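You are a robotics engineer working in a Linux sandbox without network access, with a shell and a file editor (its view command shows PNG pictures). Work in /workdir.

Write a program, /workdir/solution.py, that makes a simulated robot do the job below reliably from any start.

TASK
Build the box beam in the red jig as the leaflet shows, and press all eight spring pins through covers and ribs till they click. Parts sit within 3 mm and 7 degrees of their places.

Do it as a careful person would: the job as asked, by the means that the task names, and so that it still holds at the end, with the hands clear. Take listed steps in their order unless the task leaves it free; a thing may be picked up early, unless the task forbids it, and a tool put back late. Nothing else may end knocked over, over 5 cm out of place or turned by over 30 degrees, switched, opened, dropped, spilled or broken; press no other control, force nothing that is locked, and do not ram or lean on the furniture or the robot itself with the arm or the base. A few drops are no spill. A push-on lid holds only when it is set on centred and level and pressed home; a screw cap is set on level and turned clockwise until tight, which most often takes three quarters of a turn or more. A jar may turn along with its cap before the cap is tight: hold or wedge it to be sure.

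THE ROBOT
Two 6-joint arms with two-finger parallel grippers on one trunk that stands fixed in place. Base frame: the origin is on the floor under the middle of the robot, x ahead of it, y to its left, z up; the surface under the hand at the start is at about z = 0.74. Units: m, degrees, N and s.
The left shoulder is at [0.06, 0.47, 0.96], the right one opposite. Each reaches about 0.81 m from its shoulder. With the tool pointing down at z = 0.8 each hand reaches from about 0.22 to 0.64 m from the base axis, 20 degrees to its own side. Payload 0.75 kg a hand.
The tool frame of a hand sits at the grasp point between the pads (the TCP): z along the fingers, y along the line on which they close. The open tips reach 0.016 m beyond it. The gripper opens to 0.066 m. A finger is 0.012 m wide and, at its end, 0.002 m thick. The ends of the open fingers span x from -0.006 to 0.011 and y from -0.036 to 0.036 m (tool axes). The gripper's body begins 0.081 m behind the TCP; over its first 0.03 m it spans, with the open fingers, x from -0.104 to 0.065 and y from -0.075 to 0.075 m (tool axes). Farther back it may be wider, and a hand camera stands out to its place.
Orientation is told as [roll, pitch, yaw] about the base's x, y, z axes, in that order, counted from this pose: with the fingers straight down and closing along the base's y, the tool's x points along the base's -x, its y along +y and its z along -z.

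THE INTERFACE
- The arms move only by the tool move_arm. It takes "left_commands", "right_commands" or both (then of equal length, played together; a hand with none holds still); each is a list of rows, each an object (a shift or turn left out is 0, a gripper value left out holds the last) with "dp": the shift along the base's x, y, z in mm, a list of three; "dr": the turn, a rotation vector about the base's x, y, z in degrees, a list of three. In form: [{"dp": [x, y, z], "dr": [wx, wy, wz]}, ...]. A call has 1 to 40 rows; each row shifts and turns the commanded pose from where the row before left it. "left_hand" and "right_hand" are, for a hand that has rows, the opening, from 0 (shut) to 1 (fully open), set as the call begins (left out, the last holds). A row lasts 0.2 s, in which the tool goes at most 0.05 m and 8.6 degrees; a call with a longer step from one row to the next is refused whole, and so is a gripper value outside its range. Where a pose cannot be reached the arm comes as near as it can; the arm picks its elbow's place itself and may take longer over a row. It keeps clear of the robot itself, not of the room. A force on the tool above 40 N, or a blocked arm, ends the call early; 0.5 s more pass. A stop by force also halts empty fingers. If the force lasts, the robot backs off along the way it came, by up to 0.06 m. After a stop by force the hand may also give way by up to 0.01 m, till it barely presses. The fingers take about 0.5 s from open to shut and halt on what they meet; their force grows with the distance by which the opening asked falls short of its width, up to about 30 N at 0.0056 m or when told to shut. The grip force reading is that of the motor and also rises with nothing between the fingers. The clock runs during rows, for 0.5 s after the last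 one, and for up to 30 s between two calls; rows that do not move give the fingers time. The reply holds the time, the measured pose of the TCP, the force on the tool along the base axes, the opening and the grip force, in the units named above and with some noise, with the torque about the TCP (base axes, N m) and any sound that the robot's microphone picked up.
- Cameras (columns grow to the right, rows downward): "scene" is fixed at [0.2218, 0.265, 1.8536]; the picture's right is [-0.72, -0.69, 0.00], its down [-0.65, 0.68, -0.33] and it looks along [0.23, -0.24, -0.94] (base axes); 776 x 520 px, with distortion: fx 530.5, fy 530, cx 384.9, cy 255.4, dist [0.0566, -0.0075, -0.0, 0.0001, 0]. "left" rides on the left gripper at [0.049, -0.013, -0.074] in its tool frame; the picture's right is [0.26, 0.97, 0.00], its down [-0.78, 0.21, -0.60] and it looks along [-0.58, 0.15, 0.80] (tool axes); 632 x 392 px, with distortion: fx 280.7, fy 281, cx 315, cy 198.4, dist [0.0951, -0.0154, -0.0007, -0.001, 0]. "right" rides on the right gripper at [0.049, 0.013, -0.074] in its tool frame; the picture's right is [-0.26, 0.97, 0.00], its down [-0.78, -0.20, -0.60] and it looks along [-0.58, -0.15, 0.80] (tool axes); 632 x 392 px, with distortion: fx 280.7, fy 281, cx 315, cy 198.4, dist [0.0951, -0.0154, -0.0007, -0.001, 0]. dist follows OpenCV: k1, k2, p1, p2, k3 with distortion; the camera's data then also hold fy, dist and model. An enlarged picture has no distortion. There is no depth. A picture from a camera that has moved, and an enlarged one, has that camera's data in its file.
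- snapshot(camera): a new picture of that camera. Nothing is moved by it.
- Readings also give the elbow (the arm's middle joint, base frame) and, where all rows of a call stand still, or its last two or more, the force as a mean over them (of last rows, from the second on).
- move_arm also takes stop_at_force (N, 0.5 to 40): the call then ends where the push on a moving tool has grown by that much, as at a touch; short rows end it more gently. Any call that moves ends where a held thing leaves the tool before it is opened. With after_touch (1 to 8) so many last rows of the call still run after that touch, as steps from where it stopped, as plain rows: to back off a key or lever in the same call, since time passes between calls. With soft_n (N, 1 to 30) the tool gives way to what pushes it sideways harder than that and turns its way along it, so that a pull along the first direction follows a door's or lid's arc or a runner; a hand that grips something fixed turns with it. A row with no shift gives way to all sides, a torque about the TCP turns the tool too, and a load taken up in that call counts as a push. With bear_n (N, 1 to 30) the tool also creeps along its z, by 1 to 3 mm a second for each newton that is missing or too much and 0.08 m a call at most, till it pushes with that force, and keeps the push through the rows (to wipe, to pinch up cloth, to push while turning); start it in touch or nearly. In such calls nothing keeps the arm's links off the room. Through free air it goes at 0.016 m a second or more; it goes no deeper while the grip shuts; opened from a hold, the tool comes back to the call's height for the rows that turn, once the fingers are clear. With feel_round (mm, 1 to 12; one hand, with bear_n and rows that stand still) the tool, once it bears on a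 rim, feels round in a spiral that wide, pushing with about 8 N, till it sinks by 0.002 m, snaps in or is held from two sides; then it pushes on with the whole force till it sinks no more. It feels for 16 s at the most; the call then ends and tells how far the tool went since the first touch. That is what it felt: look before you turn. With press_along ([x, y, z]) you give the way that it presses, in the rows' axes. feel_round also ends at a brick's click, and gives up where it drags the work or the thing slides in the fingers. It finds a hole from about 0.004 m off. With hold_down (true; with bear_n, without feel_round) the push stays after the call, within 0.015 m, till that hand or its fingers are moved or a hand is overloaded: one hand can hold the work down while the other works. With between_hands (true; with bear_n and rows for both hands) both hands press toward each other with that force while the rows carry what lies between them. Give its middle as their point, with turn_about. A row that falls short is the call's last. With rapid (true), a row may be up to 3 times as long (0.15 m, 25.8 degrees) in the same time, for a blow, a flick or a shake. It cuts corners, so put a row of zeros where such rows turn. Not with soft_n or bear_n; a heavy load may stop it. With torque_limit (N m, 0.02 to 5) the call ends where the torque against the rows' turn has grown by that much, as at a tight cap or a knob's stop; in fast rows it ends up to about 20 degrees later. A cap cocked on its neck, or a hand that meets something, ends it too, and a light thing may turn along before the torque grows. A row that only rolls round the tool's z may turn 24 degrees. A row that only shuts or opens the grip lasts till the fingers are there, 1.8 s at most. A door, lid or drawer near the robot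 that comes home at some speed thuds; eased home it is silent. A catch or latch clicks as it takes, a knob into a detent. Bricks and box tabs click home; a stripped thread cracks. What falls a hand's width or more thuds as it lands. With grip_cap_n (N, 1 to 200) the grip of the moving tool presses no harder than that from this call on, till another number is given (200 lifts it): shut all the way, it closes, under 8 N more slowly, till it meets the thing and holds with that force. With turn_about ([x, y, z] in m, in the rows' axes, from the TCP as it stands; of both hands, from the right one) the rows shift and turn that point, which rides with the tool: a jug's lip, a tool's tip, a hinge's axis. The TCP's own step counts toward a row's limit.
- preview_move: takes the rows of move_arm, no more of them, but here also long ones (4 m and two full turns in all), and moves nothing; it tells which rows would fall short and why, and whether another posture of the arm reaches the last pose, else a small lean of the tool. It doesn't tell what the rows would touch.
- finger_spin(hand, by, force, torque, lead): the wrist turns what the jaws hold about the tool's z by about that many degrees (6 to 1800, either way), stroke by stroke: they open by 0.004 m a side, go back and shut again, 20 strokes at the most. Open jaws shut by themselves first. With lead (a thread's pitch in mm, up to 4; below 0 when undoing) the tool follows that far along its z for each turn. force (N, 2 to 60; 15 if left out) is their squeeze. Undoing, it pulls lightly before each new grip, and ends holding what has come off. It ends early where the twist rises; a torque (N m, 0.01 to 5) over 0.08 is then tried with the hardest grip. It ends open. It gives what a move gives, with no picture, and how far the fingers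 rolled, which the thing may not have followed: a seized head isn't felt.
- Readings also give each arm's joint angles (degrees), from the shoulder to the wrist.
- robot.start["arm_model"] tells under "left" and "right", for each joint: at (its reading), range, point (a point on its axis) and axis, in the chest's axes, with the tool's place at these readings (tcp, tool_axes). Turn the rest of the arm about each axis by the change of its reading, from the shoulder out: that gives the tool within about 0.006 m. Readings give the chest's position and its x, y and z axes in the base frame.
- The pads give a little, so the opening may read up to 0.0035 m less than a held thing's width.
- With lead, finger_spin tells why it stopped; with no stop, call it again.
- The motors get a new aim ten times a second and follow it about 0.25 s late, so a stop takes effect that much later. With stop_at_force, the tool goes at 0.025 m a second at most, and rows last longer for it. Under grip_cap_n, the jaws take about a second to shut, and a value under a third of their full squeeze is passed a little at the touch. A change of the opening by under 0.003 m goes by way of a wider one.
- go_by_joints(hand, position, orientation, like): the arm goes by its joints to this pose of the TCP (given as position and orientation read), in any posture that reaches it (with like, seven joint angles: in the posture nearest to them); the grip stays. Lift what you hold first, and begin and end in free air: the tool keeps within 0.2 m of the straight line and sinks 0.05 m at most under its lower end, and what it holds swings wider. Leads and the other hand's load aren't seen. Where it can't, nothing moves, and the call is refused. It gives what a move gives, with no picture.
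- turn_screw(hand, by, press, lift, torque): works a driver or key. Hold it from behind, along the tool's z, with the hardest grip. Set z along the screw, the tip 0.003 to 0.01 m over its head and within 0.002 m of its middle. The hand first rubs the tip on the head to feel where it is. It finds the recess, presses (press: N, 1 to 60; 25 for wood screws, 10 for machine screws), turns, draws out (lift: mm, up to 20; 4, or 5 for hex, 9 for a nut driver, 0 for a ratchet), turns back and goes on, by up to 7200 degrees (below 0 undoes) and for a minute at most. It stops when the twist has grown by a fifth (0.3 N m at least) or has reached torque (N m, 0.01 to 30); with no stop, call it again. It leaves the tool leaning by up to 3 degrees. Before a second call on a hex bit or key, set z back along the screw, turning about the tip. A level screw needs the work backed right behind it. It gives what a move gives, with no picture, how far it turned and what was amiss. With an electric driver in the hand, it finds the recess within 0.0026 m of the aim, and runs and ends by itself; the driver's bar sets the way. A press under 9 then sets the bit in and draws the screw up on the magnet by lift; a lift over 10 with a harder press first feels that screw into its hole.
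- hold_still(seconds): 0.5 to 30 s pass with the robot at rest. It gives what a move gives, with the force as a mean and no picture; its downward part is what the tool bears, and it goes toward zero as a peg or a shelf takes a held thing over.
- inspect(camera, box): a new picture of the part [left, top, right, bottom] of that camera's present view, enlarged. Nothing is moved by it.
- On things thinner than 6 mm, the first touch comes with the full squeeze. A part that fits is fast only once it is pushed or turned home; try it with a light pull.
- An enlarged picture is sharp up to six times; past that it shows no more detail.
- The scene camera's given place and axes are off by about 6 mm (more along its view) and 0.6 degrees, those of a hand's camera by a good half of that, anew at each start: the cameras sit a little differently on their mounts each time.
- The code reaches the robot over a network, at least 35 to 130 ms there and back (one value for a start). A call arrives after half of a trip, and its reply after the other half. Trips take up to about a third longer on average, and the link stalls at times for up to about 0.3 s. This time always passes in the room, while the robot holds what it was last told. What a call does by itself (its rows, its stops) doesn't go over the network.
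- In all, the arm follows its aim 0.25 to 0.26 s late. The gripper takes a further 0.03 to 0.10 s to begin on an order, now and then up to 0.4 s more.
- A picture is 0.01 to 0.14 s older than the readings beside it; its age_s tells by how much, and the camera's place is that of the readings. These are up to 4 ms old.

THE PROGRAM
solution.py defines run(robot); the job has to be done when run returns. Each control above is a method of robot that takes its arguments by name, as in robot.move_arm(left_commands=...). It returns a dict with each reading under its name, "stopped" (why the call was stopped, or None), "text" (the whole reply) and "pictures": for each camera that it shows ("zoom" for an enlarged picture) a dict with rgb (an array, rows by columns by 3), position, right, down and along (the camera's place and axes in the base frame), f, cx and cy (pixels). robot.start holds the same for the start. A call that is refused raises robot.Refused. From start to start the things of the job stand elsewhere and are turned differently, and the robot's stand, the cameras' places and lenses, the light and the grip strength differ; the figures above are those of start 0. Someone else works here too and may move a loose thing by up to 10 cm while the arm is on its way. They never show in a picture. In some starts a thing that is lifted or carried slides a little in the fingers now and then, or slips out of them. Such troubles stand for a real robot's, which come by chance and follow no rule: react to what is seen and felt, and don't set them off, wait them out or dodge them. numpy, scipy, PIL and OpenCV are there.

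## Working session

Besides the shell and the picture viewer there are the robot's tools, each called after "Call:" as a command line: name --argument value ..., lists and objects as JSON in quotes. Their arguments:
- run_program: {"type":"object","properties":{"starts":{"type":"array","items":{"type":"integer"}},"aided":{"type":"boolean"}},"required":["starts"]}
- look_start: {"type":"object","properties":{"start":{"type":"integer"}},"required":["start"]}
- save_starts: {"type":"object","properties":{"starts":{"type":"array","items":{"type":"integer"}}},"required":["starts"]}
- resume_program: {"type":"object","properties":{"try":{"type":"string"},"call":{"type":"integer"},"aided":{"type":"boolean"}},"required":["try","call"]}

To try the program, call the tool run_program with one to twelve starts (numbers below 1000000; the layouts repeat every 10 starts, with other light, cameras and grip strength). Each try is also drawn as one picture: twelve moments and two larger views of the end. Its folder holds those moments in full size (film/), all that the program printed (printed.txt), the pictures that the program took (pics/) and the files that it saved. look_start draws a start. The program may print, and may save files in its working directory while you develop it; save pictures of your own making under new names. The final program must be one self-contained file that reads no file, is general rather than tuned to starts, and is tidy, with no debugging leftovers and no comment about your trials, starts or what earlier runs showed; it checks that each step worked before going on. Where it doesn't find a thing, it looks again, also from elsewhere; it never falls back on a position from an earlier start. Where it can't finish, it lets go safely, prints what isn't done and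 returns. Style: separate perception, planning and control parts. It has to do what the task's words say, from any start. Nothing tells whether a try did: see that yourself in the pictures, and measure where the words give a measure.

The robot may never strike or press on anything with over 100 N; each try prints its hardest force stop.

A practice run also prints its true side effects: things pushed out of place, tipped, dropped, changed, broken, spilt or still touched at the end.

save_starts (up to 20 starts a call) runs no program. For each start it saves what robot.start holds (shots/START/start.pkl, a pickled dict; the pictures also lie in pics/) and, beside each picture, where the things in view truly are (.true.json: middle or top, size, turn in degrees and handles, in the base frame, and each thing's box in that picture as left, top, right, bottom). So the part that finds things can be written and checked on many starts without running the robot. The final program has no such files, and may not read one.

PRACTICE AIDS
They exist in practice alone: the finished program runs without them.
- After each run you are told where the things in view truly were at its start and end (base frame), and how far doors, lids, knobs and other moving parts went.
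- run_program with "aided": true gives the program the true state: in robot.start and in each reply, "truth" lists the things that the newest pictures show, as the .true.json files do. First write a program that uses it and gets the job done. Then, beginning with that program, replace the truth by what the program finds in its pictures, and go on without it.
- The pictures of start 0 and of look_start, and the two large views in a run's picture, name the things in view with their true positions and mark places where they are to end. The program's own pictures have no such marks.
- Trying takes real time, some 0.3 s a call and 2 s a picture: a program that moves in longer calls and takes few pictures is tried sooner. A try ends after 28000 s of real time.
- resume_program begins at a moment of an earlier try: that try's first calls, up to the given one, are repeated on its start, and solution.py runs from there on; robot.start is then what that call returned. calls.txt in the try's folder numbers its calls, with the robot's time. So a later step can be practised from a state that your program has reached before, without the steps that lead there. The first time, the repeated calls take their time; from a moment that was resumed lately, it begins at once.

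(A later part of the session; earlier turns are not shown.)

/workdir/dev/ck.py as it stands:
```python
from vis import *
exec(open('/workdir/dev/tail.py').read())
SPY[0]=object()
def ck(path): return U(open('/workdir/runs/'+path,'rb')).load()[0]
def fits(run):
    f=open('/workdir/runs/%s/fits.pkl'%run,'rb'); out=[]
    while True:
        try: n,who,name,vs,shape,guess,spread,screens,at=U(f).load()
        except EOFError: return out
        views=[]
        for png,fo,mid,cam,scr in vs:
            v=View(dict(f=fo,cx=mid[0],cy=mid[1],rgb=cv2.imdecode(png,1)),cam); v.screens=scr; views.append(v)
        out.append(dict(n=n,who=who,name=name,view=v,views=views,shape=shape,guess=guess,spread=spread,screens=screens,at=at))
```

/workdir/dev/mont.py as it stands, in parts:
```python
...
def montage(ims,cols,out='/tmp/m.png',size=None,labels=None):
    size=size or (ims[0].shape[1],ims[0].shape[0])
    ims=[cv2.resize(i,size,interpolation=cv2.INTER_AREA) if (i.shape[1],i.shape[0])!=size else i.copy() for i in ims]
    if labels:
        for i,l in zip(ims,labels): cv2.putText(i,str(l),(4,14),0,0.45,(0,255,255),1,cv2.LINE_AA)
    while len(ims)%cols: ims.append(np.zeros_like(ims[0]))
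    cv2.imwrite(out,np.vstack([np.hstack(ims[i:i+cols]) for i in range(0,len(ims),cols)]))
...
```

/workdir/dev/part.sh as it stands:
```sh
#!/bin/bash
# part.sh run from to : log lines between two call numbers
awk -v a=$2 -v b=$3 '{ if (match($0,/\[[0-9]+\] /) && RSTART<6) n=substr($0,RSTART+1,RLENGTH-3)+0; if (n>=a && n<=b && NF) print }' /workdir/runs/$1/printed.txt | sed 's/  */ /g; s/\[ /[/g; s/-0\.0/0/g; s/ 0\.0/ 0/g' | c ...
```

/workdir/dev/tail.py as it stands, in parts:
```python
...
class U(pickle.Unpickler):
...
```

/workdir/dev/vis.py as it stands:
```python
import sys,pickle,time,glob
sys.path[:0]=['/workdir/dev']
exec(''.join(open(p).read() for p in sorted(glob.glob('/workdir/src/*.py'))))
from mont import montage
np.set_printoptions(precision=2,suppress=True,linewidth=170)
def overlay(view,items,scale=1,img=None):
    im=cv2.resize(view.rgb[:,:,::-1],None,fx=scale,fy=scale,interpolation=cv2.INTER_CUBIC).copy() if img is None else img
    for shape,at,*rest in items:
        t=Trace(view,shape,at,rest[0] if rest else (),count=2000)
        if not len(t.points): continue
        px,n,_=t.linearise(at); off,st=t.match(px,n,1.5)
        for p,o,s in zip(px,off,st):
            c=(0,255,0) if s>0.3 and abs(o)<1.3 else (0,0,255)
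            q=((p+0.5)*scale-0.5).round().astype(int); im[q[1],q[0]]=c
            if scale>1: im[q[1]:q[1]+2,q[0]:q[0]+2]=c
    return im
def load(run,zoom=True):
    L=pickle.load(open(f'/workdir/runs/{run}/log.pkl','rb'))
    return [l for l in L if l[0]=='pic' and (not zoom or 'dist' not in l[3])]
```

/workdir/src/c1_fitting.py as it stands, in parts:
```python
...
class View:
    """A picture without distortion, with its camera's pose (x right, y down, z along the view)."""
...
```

```bash
cd /workdir && cat src/b_shapes.py && sed -n 1,295p src/c1_fitting.py
```

```text
RIB_NOTCHES, BAFFLE_NOTCHES = (-103, -25, 25, 103), (-128, 0, 128)
COVER_HOLES = [(x, y) for x in (-30, 30) for y in (-16.5, 16.5)]
RACK_SLOTS = [pose((x, 0, 6)) for x in (-40, 0, 40)]
CHANNEL_PLAY = np.array([0.6, 0.6, 0, 0, 0, 0.25])
PIN_SHOULDER, PIN_COLLAR, PIN_LENGTH = 12.8, 38.5, 45.0


def channel_shape():
    shape, crest = Shape(), [(-135, 46)]
    for n in sorted(RIB_NOTCHES + BAFFLE_NOTCHES):
        crest += [(n - 3.4, 46), (n - 1.4, 43), (n - 1.4, 31), (n + 1.4, 31), (n + 1.4, 43), (n + 3.4, 46)]
    crest += [(135, 46)]
    teeth = [(-135, 31), (-135, 43)] + crest + [(135, 43), (135, 31)]
    for side in (1, -1):
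        for y, foot in ((27, 0), (25, 2)):
            shape.line(shape.lift([(-135, foot)] + crest + [(135, foot)], 1, side * y), True)
            shape.line([(side * 135, -y, foot), (side * 135, y, foot)])
        for x, z in crest:
            shape.line([(x, side * 27, z), (x, side * 25, z)])
        shape.solid(rectangle(-135, 135, 0, 31), 1, side * 27, side * 25)
        for first in range(0, len(teeth), 6):
            shape.solid(teeth[first:first + 6], 1, side * 27, side * 25)
    shape.solid(rectangle(-135, 135, -27, 27), 2, 0, 2)
    return shape


def web_shape(back, front, height):
    """The plate with two ears that ribs and baffles have in common."""
    shape, lower = Shape(), [(22.5, 0), (24.6, 2.6), (24.6, 29.5)]
    shape.prism(mirrored(lower + [(30, 29.5), (30, height)]), 0, back, front, convex=False)
    shape.solid(mirrored(lower), 0, back, front)
    shape.solid(rectangle(-30, 30, 29.5, height), 0, back, front)
    for x in (back, front):
        shape.ring((0, 18), 8.1, 0, x)
    return shape


def rib_shape():
    shape = web_shape(-9, -7, 38)
    shape.prism(rectangle(-7, 9, -24.55, 24.55), 2, 36, 38)
    shape.prism(rectangle(-7, 9, -22.5, 22.5), 2, 0, 1.6)
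    for y in (-16.5, 16.5):
        shape.ring((1, y), 2.6, 2, 38)
    return shape


def baffle_shape():
    shape = web_shape(-1, 1, 66)
    for x in (-1, 1):
        shape.ring((0, 57), 3.35, 0, x)
    return shape


def cover_shape():
    shape = Shape()
    shape.prism(mirrored([(5.5, 15), (5.5, 0), (24.5, 0), (24.5, 2), (7.5, 2), (7.5, 17)]),
                0, -62.5, 62.5, convex=False)
    shape.solid(rectangle(-7.5, 7.5, 15, 17), 0, -62.5, 62.5)
    for side in (1, -1):
        shape.solid(rectangle(side * 5.5, side * 24.5, 0, 2), 0, -62.5, 62.5)
        shape.solid(rectangle(side * 5.5, side * 7.5, 0, 17), 0, -62.5, 62.5)
    for hole in COVER_HOLES:
        shape.ring(hole, 2.85, 2, 2)
    return shape


def pin_shape():
    return TurnedShape([(0, 0.7), (3.8, 2.1), (PIN_SHOULDER, 2.1), (PIN_SHOULDER, 6), (35.4, 6), (35.4, 7),
                        (PIN_COLLAR, 7), (PIN_COLLAR, 3.5), (PIN_LENGTH, 3.5)], rims=[0, 2, 3, 5, 6, 7, 8])


def jig_shape():
    shape = box_shape((-164.7, -54.75, 0.3), (164.7, 54.75, 9.1))
    shape.line(shape.lift(rectangle(-45.4, 45.4, 35.7, 50.2), 2, 10.1), True)
    for end in (1, -1):
        shape.prism([(end * x, z) for x, z in ((135.6, 10), (149, 10), (149, 22.25), (138.45, 22.25), (135.6, 17.4))],
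                    1, -26.95, 26.95)
        for side in (1, -1):
            shape.prism([(side * y, z) for y, z in ((27.55, 10), (43, 10), (43, 22.25), (30.4, 22.25), (27.55, 17.4))],
                        0, end * 105.1, end * 125)
            shape.ring((end * 155, side * 45), 3.5, 2, 10.2)
    return shape


def stand_shape(half_length, half_width, height, bolt, holes=()):
    """A plain block bolted to the table: the baffles' rack, or the pins' stand."""
    shape = box_shape((-half_length, -half_width, 0), (half_length, half_width, height))
    for signs in itertools.product((1, -1), repeat=2):
        shape.ring(np.multiply(signs, bolt), 3.4, 2, height + 0.5)
        for hole in holes:
            shape.ring(np.multiply(signs, hole), 2.6, 2, height)
    return shape


def fingers_shape(width):
    """The fingers as their own camera sees them, in the tool's frame."""
    shape, half = Shape(), width / 2 - 0.1
    for side in (1, -1):
        tip = np.array([(7.5, half, 16), (7.5, half + 1.5, 16),
                        (-2.5, half + 1.5, 16), (-2.5, half, 16)]) * [1, side, 1]
        root = np.array([(18, half + 3.7, -34), (18.5, half + 20.6, -34),
                         (-19, half + 20.6, -34), (-19, half + 4.5, -34)]) * [1, side, 1]
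        shape.line(tip, True)
        for a, b in zip(tip, root):
            shape.line([a, a + 0.8 * (b - a)])
        shape.solids.append(np.vstack([tip, root]))
        shape.solids.append(np.vstack([root, [(x, side * (half + y), -64) for x in (-27, 27) for y in (5, 25)],
                                       [(27, side * (half + y), -45) for y in (5, 22)]]))
    return shape


def leaflet_shape():
    """The leaflet's stand, from the middle of its lower edge; it leans back along x."""
    shape = Shape()
    shape.line([(152, -211, 264), (0, -211, 0), (0, 211, 0), (152, 211, 264)])
    shape.solid([(0, 0), (152, 264), (190, 0)], 1, -211, 211)
    return shape


class Kind:
    """A sort of thing. Its rests are the ways it can lie on the table, its twins the turns that leave it alike.

    Its clarity is the least share of its edges that a picture of it shows.
    """

    def __init__(self, name, shape, colour, count=1, weight=0.0, rests=(np.eye(4),), two_fold=True):
        self.name, self.shape, self.colour, self.count, self.weight = name, shape, colour, count, weight
        self.twins = [np.eye(4)] + [level_pose((0, 0, 0), 180)] * two_fold
        self.rests = []
        for rest in rests:
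            corners = carry(rest, shape.corners())
            self.rests.append(shifted(rest, -np.r_[(corners.min(0) + corners.max(0))[:2] / 2, corners[:, 2].min()]))
        self.centre = (shape.corners().min(0) + shape.corners().max(0)) / 2
        self.clarity = 0.33 if isinstance(shape, TurnedShape) else 0.4

    def middle(self, at):
        return carry(at, self.centre)

    def apart(self, one, other):
        return np.linalg.norm(self.middle(one) - self.middle(other))

    def tidy(self, at):
        """A pin looks alike however it is rolled; it is given the roll that keeps its y axis level."""
        if not isinstance(self.shape, TurnedShape) or abs(at[2, 2]) > 0.98:
            return at
        level = unit(np.cross(Z, at[:3, 2]))
        return pose(at[:3, 3], np.c_[np.cross(level, at[:3, 2]), level, at[:3, 2]])

    def agree(self, one, other):
        """Whether two poses are the same but for the play that a part has in its place."""
        corners = self.shape.corners() * ([0, 0, 1] if isinstance(self.shape, TurnedShape) else 1)
        return bool((np.abs(carry(one, corners) - carry(other, corners)) < [3.5, 3.5, 2.0]).all())

    def flips(self, at):
        """The pose, and those turned over about its middle, which have much the same outline."""
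        return [at] + [at @ pose(self.centre, turn(180 * axis)) @ pose(-self.centre) for axis in (X, Y, Z)]

    def lies_flat(self, at):
        """Whether a pose is one of its rests on the table."""
        return any(angle_between(at[2, :3], rest[2, :3]) < 4
                   and abs(self.middle(at)[2] - self.middle(rest)[2] - TABLE) < 2.5 for rest in self.rests)

    def resemble(self, one, other):
        """Whether two poses on the table could be taken for each other from afar."""
        return self.apart(one, other) < 9 and abs(np.sin(np.radians(gap(one, other)[5]))) < 0.2

    def overlap(self, one, other):
        """Whether two poses are too near each other to belong to two things."""
        return self.apart(one, other) < 0.8 * np.ptp(self.shape.corners(), axis=0).min() + 1


def tipped(axis, *angles):
    return [pose(rotation=turn(angle * axis)) for angle in angles]


JIG = Kind("jig", jig_shape(), "red", two_fold=False)
LEAFLET = Kind("leaflet", leaflet_shape(), "white", two_fold=False)
RACK = Kind("rack", stand_shape(65.2, 20.2, 21.3, (56, 12)), "plain")
PIN_STAND = Kind("pin stand", stand_shape(78, 40.2, 16, (75, 37), [(18, 20), (54, 20)]), "white")
CHANNEL = Kind("channel", channel_shape(), "plain", 1, 5.8)
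RIB = Kind("rib", rib_shape(), "gold", 4, 0.5, tipped(Y, 0, -90, 90, 180), two_fold=False)
BAFFLE = Kind("baffle", baffle_shape(), "dark", 3, 0.5, tipped(Y, 90))
FULL_RACK = Kind("full rack", joined([(RACK.shape, np.eye(4))] + [(BAFFLE.shape, at) for at in RACK_SLOTS]), "plain")
COVER = Kind("cover", cover_shape(), "blue", 2, 1.5, tipped(X, 0, 180, 138.6))
PIN = Kind("pin", pin_shape(), "orange", 8, 0.2, tipped(Y, 87.5), two_fold=False)
PLATES = (CHANNEL, RIB, BAFFLE, COVER)

# ======================================================================================
# PERCEPTION: pictures, and shapes fitted to their edges
# ======================================================================================


class View:
    """A picture without distortion, with its camera's pose (x right, y down, z along the view)."""

    DIRECTIONS = 8

    def __init__(self, picture, camera=None):
        self.f, self.middle = picture["f"], np.array([picture["cx"], picture["cy"]])
        self.rgb = picture["rgb"]
        if "dist" in picture:
            lens = np.array([[self.f, 0, picture["cx"]], [0, picture["fy"], picture["cy"]], [0, 0, 1]])
            plain = np.array([[self.f, 0, picture["cx"]], [0, self.f, picture["cy"]], [0, 0, 1]])
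            maps = cv2.initUndistortRectifyMap(lens, np.array(picture["dist"]), None, plain,
                                               self.rgb.shape[1::-1], cv2.CV_32FC1)
            self.rgb = cv2.remap(self.rgb, *maps, cv2.INTER_LINEAR, borderMode=cv2.BORDER_REPLICATE)
        self.size = np.array(self.rgb.shape[1::-1])
        self.camera = told_camera(picture) if camera is None else camera
        self.screens, self.seen = [], np.ones(self.size[::-1], bool)
        self._slopes, self._maps = None, {}

    def lens(self):
        return np.array([[self.f, 0, self.middle[0]], [0, self.f, self.middle[1]], [0, 0, 1]])

    def round_about(self, shape, at, margin):
        """The part of the picture that shows a shape, with a margin in pixels."""
        pixels = self.project(carry(at, shape.corners()))
        low = np.clip(pixels.min(0) - margin, 0, self.size - 32).astype(int)
        high = np.clip(pixels.max(0) + margin, low + 32, self.size).astype(int)
        part = View({"f": self.f, "cx": self.middle[0] - low[0], "cy": self.middle[1] - low[1],
                     "rgb": self.rgb[low[1]:high[1], low[0]:high[0]]}, self.camera)
        part.screens = self.screens
        return part

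    def box_round(self, shape, at, zoom):
        """The box of an enlarged picture that has a shape in its middle."""
        pixels = self.project(carry(at, shape.corners())).clip(0, self.size)
        size = self.size * np.clip(((np.ptp(pixels, axis=0) + 30) / self.size).max(), 1 / zoom, 1)
        corner = np.clip((pixels.min(0) + pixels.max(0) - size) / 2, 0, self.size - size)
        return np.r_[corner, corner + size].astype(int).tolist()

    def project(self, points):
        local = carry(inverse(self.camera), points)
        return self.middle + self.f * local[..., :2] / np.maximum(local[..., 2:], 1.0)

    def shows(self, pixels, border=3):
        return ((pixels > border) & (pixels < self.size - 1 - border)).all(-1)

    def on_level(self, pixels, height):
        """Where the rays of these pixels meet a level plane."""
        flat = (np.asarray(pixels, float) - self.middle) / self.f
        rays = np.concatenate([flat, np.ones_like(flat[..., :1])], -1) @ self.camera[:3, :3].T
        return self.camera[:3, 3] + rays * (height - self.camera[2, 3]) / np.minimum(rays[..., 2:], -1e-3)

    def hidden(self, points, screens, margin):
        """Which points lie behind one of the screens, each a (shape, pose)."""
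        out = np.zeros(len(points), bool)
        for shape, at in screens:
            back = inverse(at)
            rest = np.flatnonzero(~out)
            out[rest] = shape.hides(carry(back, points[rest]), carry(back, self.camera[:3, 3]), margin)
        return out

    def slopes(self):
        """Slopes of the colours' logarithms along columns and rows, in units of the picture's grain."""
        if self._slopes is None:
            level = cv2.GaussianBlur(np.log(self.rgb.astype(np.float32) + 30), (0, 0), 0.8)
            pair = [cv2.Sobel(level, -1, 1, 0) / 8, cv2.Sobel(level, -1, 0, 1) / 8]
            grain = np.median(np.sqrt((pair[0][::3, ::3] ** 2 + pair[1][::3, ::3] ** 2).sum(-1)))
            self._slopes = [s / max(4 * float(grain), 0.02) for s in pair]
        return self._slopes

    def edge_maps(self, shrink):
        """For each direction, how much of an edge lies near each cell of shrink x shrink pixels."""
        if shrink not in self._maps:
            gx, gy = self.slopes()
            xx, xy, yy = (cv2.transform(a, np.ones((1, 3), np.float32)) for a in (gx * gx, gx * gy, gy * gy))
            strength = np.sqrt(xx + yy)
            strength = np.maximum(strength - 0.3, 0) / (strength + 1)
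            bins = np.rint(np.arctan2(2 * xy, xx - yy) / (2 * np.pi) * self.DIRECTIONS).astype(int) % self.DIRECTIONS
            cell = np.ones((shrink, shrink), np.uint8)
            maps = [cv2.dilate(strength * (bins == k), cell)[shrink // 2::shrink, shrink // 2::shrink]
                    for k in range(self.DIRECTIONS)]
            maps = [np.maximum(maps[k], 0.6 * np.maximum(maps[k - 1], maps[(k + 1) % self.DIRECTIONS]))
                    for k in range(self.DIRECTIONS)]
            self._maps[shrink] = np.array([cv2.GaussianBlur(np.pad(m, 1), (0, 0), 0.7) for m in maps])
        return self._maps[shrink]


def told_camera(picture):
    axes = np.column_stack([picture["right"], picture["down"], picture["along"]])
    return pose(1000 * np.asarray(picture["position"]), Rotation.from_matrix(axes).as_matrix())


class Trace:
    """Points on those edges of a shape that one view sees when the shape has about the given pose."""

    def __init__(self, view, shape, at, screens=(), count=350):
        self.view = view
        edges = shape.edges_from(carry(inverse(at), view.camera[:3, 3]))
        ends = carry(at, edges)
        depth = np.maximum(((ends - view.camera[:3, 3]) @ view.camera[:3, 2]).mean(1), 30)
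        pixels = view.project(ends)
        length = np.minimum(np.linalg.norm(pixels[:, 1] - pixels[:, 0], axis=1),
                            np.linalg.norm(edges[:, 1] - edges[:, 0], axis=1) * view.f / depth * 1.5)
        spacing = np.clip(length.sum() / (4 * count), 3.0, 9.0)
        many = np.where(length > 0.8, np.ceil(length / spacing), 0).astype(int)
        edge = np.repeat(np.arange(len(edges)), many)
        part = (np.arange(len(edge)) - np.repeat(np.cumsum(many) - many, many) + 0.5) / many[edge]
        along = edges[edge, 1] - edges[edge, 0]
        points = edges[edge, 0] + part[:, None] * along
        world = carry(at, points)
        ahead = (world - view.camera[:3, 3]) @ view.camera[:3, 2] > 20
        keep = np.flatnonzero(view.shows(view.project(world)) & ahead)
        keep = keep[~view.hidden(world[keep], view.screens, 1.0)]
        keep = keep[~view.hidden(world[keep], [(shape, at)], -0.12)]
        keep = keep[~view.hidden(world[keep], screens, -0.12)]
        self.points, self.along = points[keep], along[keep] / np.linalg.norm(along[keep], axis=1, keepdims=True)
        self.weight = (length / np.maximum(many, 1) / spacing)[edge[keep]]
        self.weight /= np.maximum(self._overlaps(at, spacing) @ self.weight, 1)

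    def _overlaps(self, at, spacing):
        """How far each two points stand for the same piece of line in the picture."""
        pixels, normal = (a.astype(np.float32) for a in self.linearise(at)[:2])
        across, along = (np.abs(way @ pixels.T - (way * pixels).sum(1)[:, None])
                         for way in (normal, normal[:, ::-1] * [1, -1]))
        return np.maximum(1 - along / spacing, 0) * (across < 1.5) * (np.abs(normal @ normal.T) > 0.9)

    def linearise(self, at):
        """Pixels, edge normals, and the pixels' change with a nudge of the pose."""
        camera = self.view.camera
        arm = self.points @ at[:3, :3].T
        local = (arm + at[:3, 3] - camera[:3, 3]) @ camera[:3, :3]
        flat = local[:, :2] / local[:, 2:]
        by_shift = (camera[:3, :2].T[None] - flat[:, :, None] * camera[:3, 2]) * (self.view.f / local[:, 2, None, None])
        by_turn = np.cross(arm[:, None], by_shift) * (np.pi / 180)
        tangent = np.einsum("nij,nj->ni", by_shift, self.along @ at[:3, :3].T)
        normal = tangent[:, ::-1] * [1, -1] / np.maximum(np.linalg.norm(tangent, axis=1, keepdims=True), 1e-9)
        return self.view.middle + self.view.f * flat, normal, np.concatenate([by_shift, by_turn], 2)

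    def match(self, pixels, normal, reach):
        """For each point the offset along its normal to the likeliest edge within reach, and its strength."""
        half = int(np.ceil(2 * reach)) + 1
        offsets = np.arange(-half, half + 1, dtype=np.float32)
        probes = (pixels[:, None] + offsets[:, None] * normal[:, None]).astype(np.float32)
        gx, gy = (cv2.remap(s, probes, None, cv2.INTER_LINEAR) for s in self.view.slopes())
        nx, ny = (normal[:, k, None, None].astype(np.float32) for k in (0, 1))
        across = np.sqrt(((gx * nx + gy * ny) ** 2).sum(-1))
        clean = np.maximum(across - 1.5 * np.sqrt(((gy * nx - gx * ny) ** 2).sum(-1)), 0)[:, 1:-1]
        before, here, after = across[:, :-2], across[:, 1:-1], across[:, 2:]
        strength = np.where((here >= before) & (here > after), clean / (clean + 1), 0)
        best = (strength * np.exp(-0.5 * (offsets[1:-1] / reach) ** 2)).argmax(1)
        pick = (np.arange(len(best)), best)
        bend = np.minimum(before[pick] - 2 * here[pick] + after[pick], -1e-6)
        return offsets[1:-1][best] + np.clip(0.5 * (before[pick] - after[pick]) / bend, -0.5, 0.5), strength[pick]


class Fit:
    """A fitted pose, its covariance, and the share of its edges (0 to 1) that the pictures bear out.

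    Its firmness is that share for the direction of shift that is borne out least.
    """

    def __init__(self, at, spread, support=0.0, firmness=0.0, points=0):
        self.at, self.spread, self.support, self.firmness, self.points = at, spread, support, firmness, points
        self.merit = (2 * support + firmness) / 3

    def shows(self, kind, expected=None):
        """Whether a thing of that kind is there. It takes less to believe that of one that is where expected."""
        unmoved = expected is not None and kind.apart(self.at, expected) < 3.5
        least = kind.clarity * (0.83 if unmoved else 1)
        return self.support > 0.6 or self.support > least and self.firmness > 0.72 * least

    def differs_from(self, other):
        away = gap(other.at, self.at)
        return away @ np.linalg.solve(self.spread + other.spread, away) > 9


def doubt(shift, turns, axes=None, lever=(0, 0, 0)):
    """Covariance of a nudge from deviations along and about some axes. The lever leads from pivot to origin."""
    both = np.kron(np.eye(2), np.eye(3) if axes is None else axes[:3, :3])
    both[:3, 3:] = np.cross(both[3:, 3:].T, lever).T * (np.pi / 180)
    return both @ np.diag(np.r_[np.broadcast_to(shift, 3), np.broadcast_to(turns, 3)] ** 2.0) @ both.T


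def doubt_along(direction, shift):
    return np.outer(*[np.r_[shift * unit(direction), 0, 0, 0]] * 2)


def refine(traces, at, guess, spread, reaches):
    """Pulls the traced edges onto the pictures' edges, within ever smaller reaches (pixels)."""
    prior = np.linalg.inv(spread)
    for reach in reaches:
        normal_matrix, pull = prior.copy(), prior @ gap(at, guess)
        found, total = np.zeros((3, 3)), 0.5 * np.eye(3)
        for trace in traces:
            pixels, normal, change = trace.linearise(at)
            offset, strength = trace.match(pixels, normal, reach)
            rows = np.einsum("ni,nij->nj", normal, change)
            weight = trace.weight * strength / (1 + (offset / (0.7 * reach)) ** 2) * (0.25 / max(1.0, reach / 1.5))
            normal_matrix += (rows.T * weight) @ rows
            pull += rows.T @ (weight * offset)
            shifts = rows[:, :3] / np.maximum(np.linalg.norm(rows[:, :3], axis=1, keepdims=True), 1e-9)
            found += (shifts.T * trace.weight * strength * np.exp(-0.5 * (offset / 1.2) ** 2)) @ shifts
            total += (shifts.T * trace.weight) @ shifts
        at = nudged(at, np.linalg.solve(normal_matrix, pull))
    support, spare = np.trace(found) / np.trace(total), 0.01 * np.trace(total) * np.eye(3)
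    firmness = np.linalg.eigvals(np.linalg.solve(total + spare, found + support * (spare + 0.5 * np.eye(3)))).real.min()
    return Fit(at, np.linalg.inv(normal_matrix), support, firmness, np.trace(total))


def likely_nudges(traces, at, spread, many):
    """Searches the doubt round a pose from coarse to fine; gives the best distinct nudges."""
    random = np.random.default_rng(1)
    root = np.linalg.cholesky(spread)
    probes = []
    for trace in traces:
        pixels, normal, change = trace.linearise(at)
        some = random.permutation(len(pixels))[:220]
        bins = np.rint(np.arctan2(normal[some, 1], normal[some, 0]) / np.pi * View.DIRECTIONS).astype(int)
        probes.append((trace.view, pixels[some].astype(np.float32), bins % View.DIRECTIONS,
                       (change[some] @ root).astype(np.float32), trace.weight[some] * len(pixels) / len(some)))
    moves = np.concatenate([p[3].reshape(-1, 6) for p in probes])
    gains, modes = np.linalg.eigh(2 * moves.T.astype(float) @ moves / len(moves))
    gains = np.sqrt(np.maximum(gains, 1e-9))

    def scores(draws, shrink):
        total = np.zeros(len(draws))
        for view, pixels, bins, change, weight in probes:
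            maps = view.edge_maps(shrink)
            cells = (pixels[:, :, None] + change @ draws.T.astype(np.float32)) / shrink + 1
            column = np.clip(cells[:, 0], 0, maps.shape[2] - 1).astype(np.int32)
            row = np.clip(cells[:, 1], 0, maps.shape[1] - 1).astype(np.int32)
            total += weight @ maps.ravel()[(bins[:, None] * maps.shape[1] + row) * maps.shape[2] + column]
        return total / sum(p[4].sum() for p in probes) * (1 - 0.006 * (draws ** 2).sum(1))

    def distinct(draws, score, apart, most):
        places, chosen = draws @ modes * gains, []
        score = score.copy()
        while len(chosen) < most and score.max() > -1e8:
            chosen.append(score.argmax())
            score[np.linalg.norm(places - places[chosen[-1]], axis=1) < apart] = -1e9
        return draws[chosen]

    shrink = next((s for s in (2, 4, 8) if np.prod(np.maximum(3 * gains / s, 1)) < 12000), 16)
    draws = np.vstack([np.zeros(6), 1.2 * random.standard_normal((4000, 6))])
    for _ in range(2):
        best = distinct(draws, scores(draws, shrink), 1.5 * shrink, 24)
        jitter = random.standard_normal((len(best), 50, 6)) * np.minimum(0.6 * shrink / gains, 0.6)
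        draws = np.vstack([best, (best[:, None] + jitter @ modes.T).reshape(-1, 6)])
    while shrink > 2:
        shrink //= 2
        best = distinct(draws, scores(draws, shrink), 2.0 * shrink, 16)
        jitter = random.standard_normal((len(best), 70, 6)) * np.minimum(0.7 * shrink / gains, 0.5)
        draws = np.vstack([best, (best[:, None] + jitter @ modes.T).reshape(-1, 6)])
    return distinct(draws, scores(draws, shrink), 3.0, many) @ root.T


def fit_shape(views, shape, guess, spread, screens=(), tries=6):
    """The pose near the guess in which the shape's edges agree best with the views."""

    def traces_at(at):
        return [t for t in (Trace(view, shape, at, screens) for view in views) if len(t.points) >= 12]

    def merit(fit):
        away = gap(guess, fit.at)
        return fit.merit * (1 - 0.004 * away @ np.linalg.solve(spread, away))

    traces = traces_at(guess)
    if not traces:
        return Fit(guess, spread)
    fits = [refine(traces, nudged(guess, step), guess, spread, (3, 2, 1.5, 1.2))
            for step in likely_nudges(traces, guess, spread, tries)]
    finals = []
    for fit in sorted(fits, key=merit, reverse=True)[:2]:
        traces = traces_at(fit.at)
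        if traces:
            finals.append(refine(traces, fit.at, guess, spread, (2.5, 2, 1.5, 1.2, 1.0)))
    return max(finals, key=merit) if finals else Fit(guess, spread)


def likeliest_fit(views, kind, guess, spreads, screens=()):
    """Fits with ever wider doubts. A wider fit counts only if the views bear it out clearly better."""
    fits = []
    for spread in spreads:
        fits.append(fit_shape(views, kind.shape, guess, spread, screens))
        top = max(fits, key=lambda fit: fit.merit)
        if len(fits) > 1 and top.merit > 0.5:
            break
    return next(fit for fit in fits
                if fit.merit > top.merit - (0.09 if fit.shows(kind) and not fit.differs_from(top) else 0.04))
```

```bash
cd /workdir && bash dev/part.sh 046_start82 170 260 | grep -v 'glide' | head -90; ls runs/046_start82/pics | head -5; ls runs/046_start82/pics | wc -l
```

```text
!! [170] dropped on purpose
dropped on purpose
SEARCH ['rib']
 [185] look_at [493. 60. 740.] from [35. 47. 201.]
 [185] find_leaning #0 00/0.00 00/0.00 d [0.0 0 0 0 0 0]
 [185] LEANING rib False lost [493.2 60.4 883.0] [0 0 1.0]
 [187] look_at [351. 353. 740.] from [-58. 5. 189.]
 [187] find_leaning #0 05/0.04 08/0.06 d [0.8 0.8 0.3 -1.1 0.9 0]
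 [187] LEANING rib False lost [493.2 60.4 883.0] [0 0 1.0]
 [189] look_at [400. -110. 740.] from [-8. 60. 203.]
 [189] find_leaning #0 00/0.00 00/0.00 d [0.0 0 0 0 0 0]
 [189] LEANING rib False lost [493.2 60.4 883.0] [0 0 1.0]
 [191] look_at [650. -110. 740.] from [-107. 132. 259.]
 [191] find_leaning #0 00/0.00 00/0.00 d [0.0 0 0 0 0 0]
 [191] LEANING rib False lost [493.2 60.4 883.0] [0 0 1.0]
 [196] look_at [720. -350. 740.] from [-49. -30. 207.]
 [196] find_leaning #0 00/0.00 00/0.00 d [0.0 0 0 0 0 0]
 [196] LEANING rib False lost [493.2 60.4 883.0] [0 0 1.0]
 [198] look_at [560. -520. 740.] from [-1. -57. 189.]
 [198] find_leaning #0 00/0.00 00/0.00 d [0.0 0 0 0 0 0]
 [198] LEANING rib False lost [493.2 60.4 883.0] [0 0 1.0]
 [200] look_at [400. -350. 740.] from [26. -52. 192.]
 [200] find_leaning #0 00/0.00 00/0.00 d [0.0 0 0 0 0 0]
 [200] LEANING rib False lost [493.2 60.4 883.0] [0 0 1.0]
 [202] look_at [400. 110. 740.] from [-8. -60. 206.]
 [202] find_leaning #0 01/0.01 02/0.01 d [0 0 0 0 0 0]
 [202] LEANING rib False lost [493.2 60.4 883.0] [0 0 1.0]
 [204] look_at [650. 110. 740.] from [-57. -159. 259.]
 [204] find_leaning #0 00/0.00 00/0.00 d [0.0 0 0 0 0 0]
 [204] LEANING rib False lost [493.2 60.4 883.0] [0 0 1.0]
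 [209] look_at [720. 350. 740.] from [-51. 33. 205.]
 [209] find_leaning #0 00/0.00 00/0.00 d [0.0 0 0 0 0 0]
 [209] LEANING rib False lost [493.2 60.4 883.0] [0 0 1.0]
 [211] look_at [560. 520. 740.] from [-53. 20. 188.]
 [211] find_leaning #0 00/0.00 00/0.00 d [0.0 0 0 0 0 0]
 [211] LEANING rib False lost [493.2 60.4 883.0] [0 0 1.0]
 [213] look_at [400. 350. 740.] from [14. -58. 187.]
 [213] find_leaning #0 03/0.03 03/0.03 d [0.5 1.2 0.2 -1.4 0.5 0]
 [213] LEANING rib False lost [493.2 60.4 883.0] [0 0 1.0]
SURVEY baf[544 205 779] baf[544 245 779] baf[544 285 779] rib[299 248 759] rib[493 60 883]LOST rib[272 68 759] cov[332 -387 748] cov[443 -346 749] pin[689 -266 746] pin[3
PICK rib [272. 68. 759.] by left t15L o38 w18 sk[0 0] cost 0.8 final True
 [215] resting_fit 0.63/0.59 n210 d [0.1 -0.8 -0.4 -0.2 0 0] TRUE[0.1 2.9 -0.4]
 [215] resting_fit 0.48/0.33 n202 d [0.6 -2.9 -0.2 0 0.1 -0.1] TRUE[0.6 0.8 -0.3]
 [215] resting_fit 0.39/0.31 n191 d [0.5 -3.0 -0.4 0 0.1 -0.2] TRUE[0.4 0.7 -0.4]
 [215] resting_fit 0.48/0.43 n198 d [-1.9 -0.9 0.1 -0.1 0.2 -0.5] TRUE[-1.8 2.8 0]
 [217] step h4 [-1.5 3.0 2.1] rot 1.0
 [218] step h0 [0.0 0 1.0] rot 0.8
 [219] grip 0 -> 16.6 force 32.6
 [221] hold #0 0.60/0.57 0.61/0.59 d [-0.3 0.5 0.4 -0.3 0.4 -0.2] TRUE[0.1 3.3 -0.8]
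BUILD IN rib [95. 0. 2.] by left t14L bend 38
 [223] hold #0 0.59/0.52 0.58/0.51 d [0 -0.1 0.3 -0.1 0 0.1] TRUE[0.3 6.0 -0.8]
 [223] seen_place 0.62/0.54 n256 d [0.6 0.6 -0.5 0.1 0 -0.1]
 [225] step h51 [4.1 1.0 49.5] rot 1.0
 [226] step h47 [4.9 0.7 49.2] rot 1.3
 [228] step h51 [-0.9 0 49.7] rot 0.9
 [229] step h47 [0.5 -0.3 49.8] rot 0.7
 [230] hold #1 0.23/0.19 0.53/0.50 d [-7.8 -1.6 2.4 -2.3 12.8 1.4] TRUE[1.2 6.5 -1.0]
!! [230] the rib has slid in the fingers
the rib has slid in the fingers
 [232] hold #0 0.55/0.53 0.55/0.53 d [0.0 0.1 0.1 0.2 -0.1 0.1] TRUE[0.8 6.2 -1.1]
BUILD IN rib [95. 0. 2.] by left t27L bend 50
 [234] hold #0 0.54/0.51 0.54/0.51 d [0 0 0 0.1 0.1 0] TRUE[0.4 5.5 -0.8]
 [234] seen_place 0.58/0.54 n246 d [0.7 0.6 -0.5 0.1 0.1 -0.1]
 [236] seen_place 0.47/0.40 n150 d [-2.1 0.1 0 0 0.1 0]
 [238] look_across 0.71/0.67 n391 d [-1.3 0.4 0.7 0.2 0.7 -0.1] TRUE[0.2 6.6 -1.9]
 [240] step h51 [0.5 1.3 50.6] rot 0.6
 [241] step h47 [1.5 1.4 49.6] rot 0.8
 [243] step h51 [-5.0 -2.9 49.8] rot 0.9
 [244] step h47 [-1.9 -3.1 49.3] rot 1.0
 [246] step h51 [0.5 3.8 49.3] rot 1.0
 [247] step h47 [1.9 1.1 49.0] rot 1.0
 [249] step h51 [-3.1 -2.1 49.7] rot 1.2
 [250] step h47 [2.1 -1.4 48.8] rot 1.1
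 [251] hold #1 0.33/0.29 0.57/0.51 d [-4.8 -0.2 1.3 -0.3 7.4 0] TRUE[0.6 6.0 -0.5]
!! [251] the rib has slid in the fingers
the rib has slid in the fingers
 [253] hold #0 0.63/0.60 0.63/0.60 d [0.0 0.1 -0.1 0.1 0.1 0.1] TRUE[0.3 6.0 -0.5]
BUILD IN rib [95. 0. 2.] by left t34L bend 56
 [255] hold #0 0.60/0.57 0.60/0.56 d [0.1 0 -0.1 0 -0.1 0] TRUE[0.6 6.1 -0.8]
 [255] seen_place 0.59/0.53 n199 d [0.8 0.5 -0.1 0 0.1 -0.1]
 [257] step h51 [0.5 3.8 51.5] rot 1.0
 [258] step h47 [3.4 1.0 50.2] rot 1.0
 [260] step h51 [-0.9 -2.3 50.1] rot 0.9
000_left.json
000_left.png
000_right.json
000_right.png
000_scene.json
236
```

View /workdir/runs/046_start82/film.png

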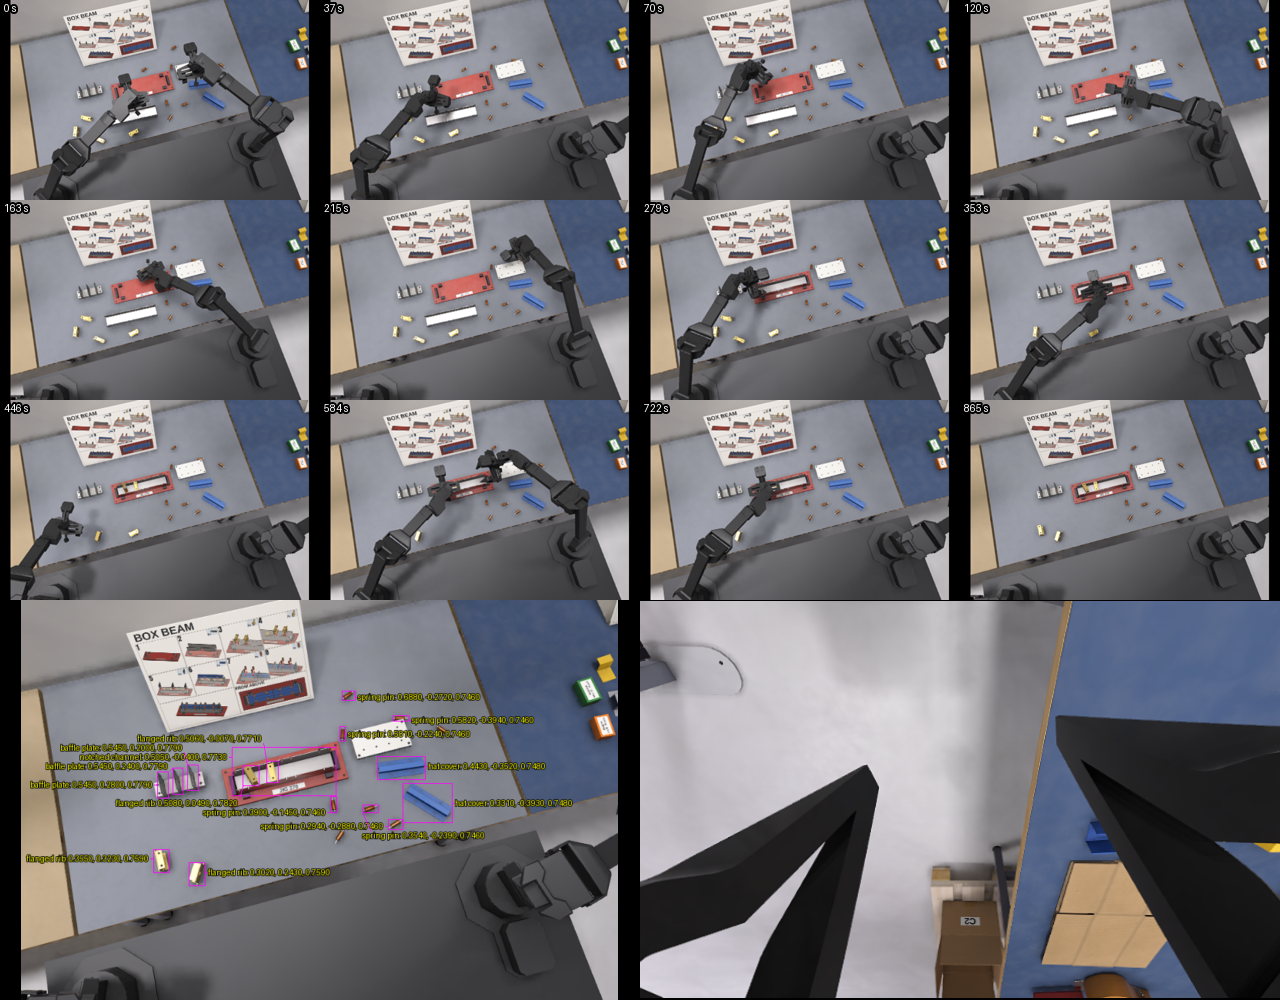

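```bash
cd /workdir && for s in 80 85 87; do echo "## $s"; grep -n 'DROP\|look_at.*from\|LEANING' runs/046_start$s/printed.txt | awk '/DROP/{print; c=0} /look_at/{if(c++<2)print}' | tail -8; done; ls runs/046_start82/pics | sed -n 100,125p
```

```text
## 80
258:DROP rib travel at [489.7 483.1 873.2]
264:   [376] look_at [490. 484. 740.] from [ 35. -48. 192.]
294:   [401] look_at [558.  77. 771.] from [-39. 123. 128.]
336:DROP rib travel at [415.1 241.0 879.3]
403:   [509] look_at [558.  15. 771.] from [-71. 108. 130.]
416:DROP baffle travel at [553.2 242.0 873.5]
421:   [535] look_at [552. 242. 740.] from [-37.  46. 189.]
424:   [537] look_at [598. 350. 740.] from [-57. -49. 212.]
## 85
64:DROP rib travel at [403.4 188.9 883.2]
98:   [156] look_at [511.  90. 771.] from [-34. 123. 131.]
116:DROP rib lineup at [513.1 152.6 827.9]
121:   [188] look_at [509. 157. 740.] from [-53.  21. 193.]
126:   [190] look_at [512. 150. 771.] from [-51. 146. 106.]
203:DROP rib travel at [498.0 24.6 862.4]
208:   [274] look_at [496.  27. 740.] from [ 36.  46. 208.]
211:   [277] look_at [673. 225. 740.] from [-41.  43. 210.]
## 87
47:   [89] look_at [560. -90. 773.] from [-173.   29.  151.]
81:DROP rib travel at [495.7 -37.8 855.2]
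147:   [196] look_at [560. -57. 771.] from [ -37. -124.  124.]
213:DROP rib travel at [539.5 6.3 908.9]
218:   [277] look_at [539.   5. 740.] from [-22.  57. 204.]
221:   [280] look_at [362. -66. 740.] from [ 47.  36. 203.]
155_zoom.png
156_zoom.json
156_zoom.png
157_zoom.json
157_zoom.png
161_left.json
161_left.png
167_left.json
167_left.png
170_left.json
170_left.png
177_left.json
177_left.png
186_left.json
186_left.png
188_left.json
188_left.png
190_left.json
190_left.png
197_left.json
197_left.png
207_zoom.json
207_zoom.png
208_zoom.json
208_zoom.png
209_zoom.json
```

```bash
cd /workdir && cat > dev/lean.py <<'E'
from ck import *
def leans(run):
    f=open('/workdir/runs/%s/lean.pkl'%run,'rb'); out=[]
    while True:
        try: n,(png,fo,mid,cam,scr),things,idx,place,reach,truth=U(f).load()
        except EOFError: return out
        v=View(dict(f=fo,cx=mid[0],cy=mid[1],rgb=cv2.imdecode(png,1)),cam); v.screens=scr
        out.append(dict(n=n,view=v,things=things,thing=things[idx],place=place,reach=reach,truth=truth))
E
cd dev && python3 - <<'E'
from lean import *
for run in ('046_start80','046_start82','046_start85','046_start87'):
    L=leans(run)
    print(run,len(L))
    print(' '.join('%d:%s@%d,%d'%(l['n'],l['thing'].kind.name,l['place'][0],l['place'][1]) for l in L))
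print(L[0]['truth'][0])
E
```

```text
046_start80 26
48:rib@400,-110 51:rib@650,-110 54:rib@720,-350 56:rib@560,-520 58:rib@400,-350 60:rib@400,110 62:rib@650,110 67:rib@720,350 70:rib@560,520 170:channel@562,117 209:channel@561,117 211:channel@554,122 315:rib@552,208 404:rib@418,650 535:baffle@552,242 537:baffle@597,349 539:baffle@400,-110 541:baffle@650,-110 546:baffle@720,-350 548:baffle@560,-520 550:baffle@400,-350 552:baffle@400,110 554:baffle@650,110 559:baffle@720,350 562:baffle@560,520 564:baffle@400,350
046_start82 12
185:rib@493,60 187:rib@350,352 189:rib@400,-110 191:rib@650,-110 196:rib@720,-350 198:rib@560,-520 200:rib@400,-350 202:rib@400,110 204:rib@650,110 209:rib@720,350 211:rib@560,520 213:rib@400,350
046_start85 25
188:rib@509,156 274:rib@495,27 277:rib@673,224 279:rib@400,-110 282:rib@650,-110 287:rib@720,-350 289:rib@560,-520 291:rib@400,-350 293:rib@400,110 295:rib@650,110 300:rib@720,350 303:rib@560,520 305:rib@400,350 373:rib@495,27 376:rib@673,224 378:rib@400,-110 381:rib@650,-110 386:rib@720,-350 388:rib@560,-520 390:rib@400,-350 392:rib@400,110 394:rib@650,110 399:rib@720,350 402:rib@560,520 404:rib@400,350
046_start87 50
277:rib@539,5 280:rib@361,-65 284:rib@400,-110 286:rib@650,-110 291:rib@720,-350 293:rib@560,-520 295:rib@400,-350 298:rib@400,110 300:rib@650,110 305:rib@720,350 307:rib@560,520 309:rib@400,350 329:rib@539,5 332:rib@361,-65 336:rib@400,-110 338:rib@650,-110 343:rib@720,-350 345:rib@560,-520 347:rib@400,-350 350:rib@400,110 352:rib@650,110 357:rib@720,350 359:rib@560,520 361:rib@400,350 542:rib@539,5 542:rib@539,5 545:rib@361,-65 545:rib@361,-65 547:rib@400,328 547:rib@400,328 549:rib@361,-1 549:rib@361,-1 551:rib@559,4 551:rib@559,4 553:rib@400,-110 553:rib@400,-110 555:rib@650,-110 555:rib@650,-110 560:rib@720,-350 560:rib@720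,-350 562:rib@560,-520 562:rib@560,-520 564:rib@400,-350 564:rib@400,-350 567:rib@400,110 567:rib@400,110 574:rib@650,110 576:rib@720,350 578:rib@560,520 580:rib@400,350
{'name': 'notched channel', 'centre': [0.555, -0.09, 0.773], 'size': [0.27, 0.054, 0.046], 'yaw': -90.0, 'tilt': 0, 'foot_top_z': [0.75, 0.796]}
```

```bash
cd /workdir/dev && python3 - <<'E'
from lean import *
ims=[];lab=[]
for run,n in (('046_start80',535),('046_start82',185),('046_start85',274),('046_start87',277)):
    l=[l for l in leans(run) if l['n']==n][0]
    ims.append(l['view'].rgb[:,:,::-1].copy()); lab.append('%s %d'%(run,n))
    print(run,n,[ (t['name'][:12],t['centre'],t['yaw'],t['tilt']) for t in l['truth'] if l['thing'].kind.name in t['name']])
montage(ims,2,'/tmp/m.png',labels=lab)
E
```

```text
046_start80 535 [('baffle plate', [0.595, 0.43, 0.779], -90.0, 0), ('baffle plate', [0.595, 0.39, 0.779], -90.0, 0), ('baffle plate', [0.563, 0.243, 0.814], -90.0, 35)]
046_start82 185 [('flanged rib', [0.511, 0.051, 0.794], -80.0, 44), ('flanged rib', [0.272, 0.064, 0.759], -168.0, 0), ('flanged rib', [0.302, 0.243, 0.759], 61.0, 180), ('flanged rib', [0.506, -0.007, 0.771], 89.0, 0)]
046_start85 274 [('flanged rib', [0.28, 0.222, 0.749], -124.0, 90), ('flanged rib', [0.505, 0.154, 0.771], -90.0, 1), ('flanged rib', [0.505, 0.093, 0.771], 90.0, 0), ('flanged rib', [0.509, 0.026, 0.795], -87.0, 44)]
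046_start87 277 [('flanged rib', [0.554, 0.022, 0.782], -22.0, 87), ('flanged rib', [0.556, -0.057, 0.771], 90.0, 0), ('flanged rib', [0.51, 0.254, 0.749], -73.0, 90), ('flanged rib', [0.358, 0.05, 0.749], -75.0, 90)]
```

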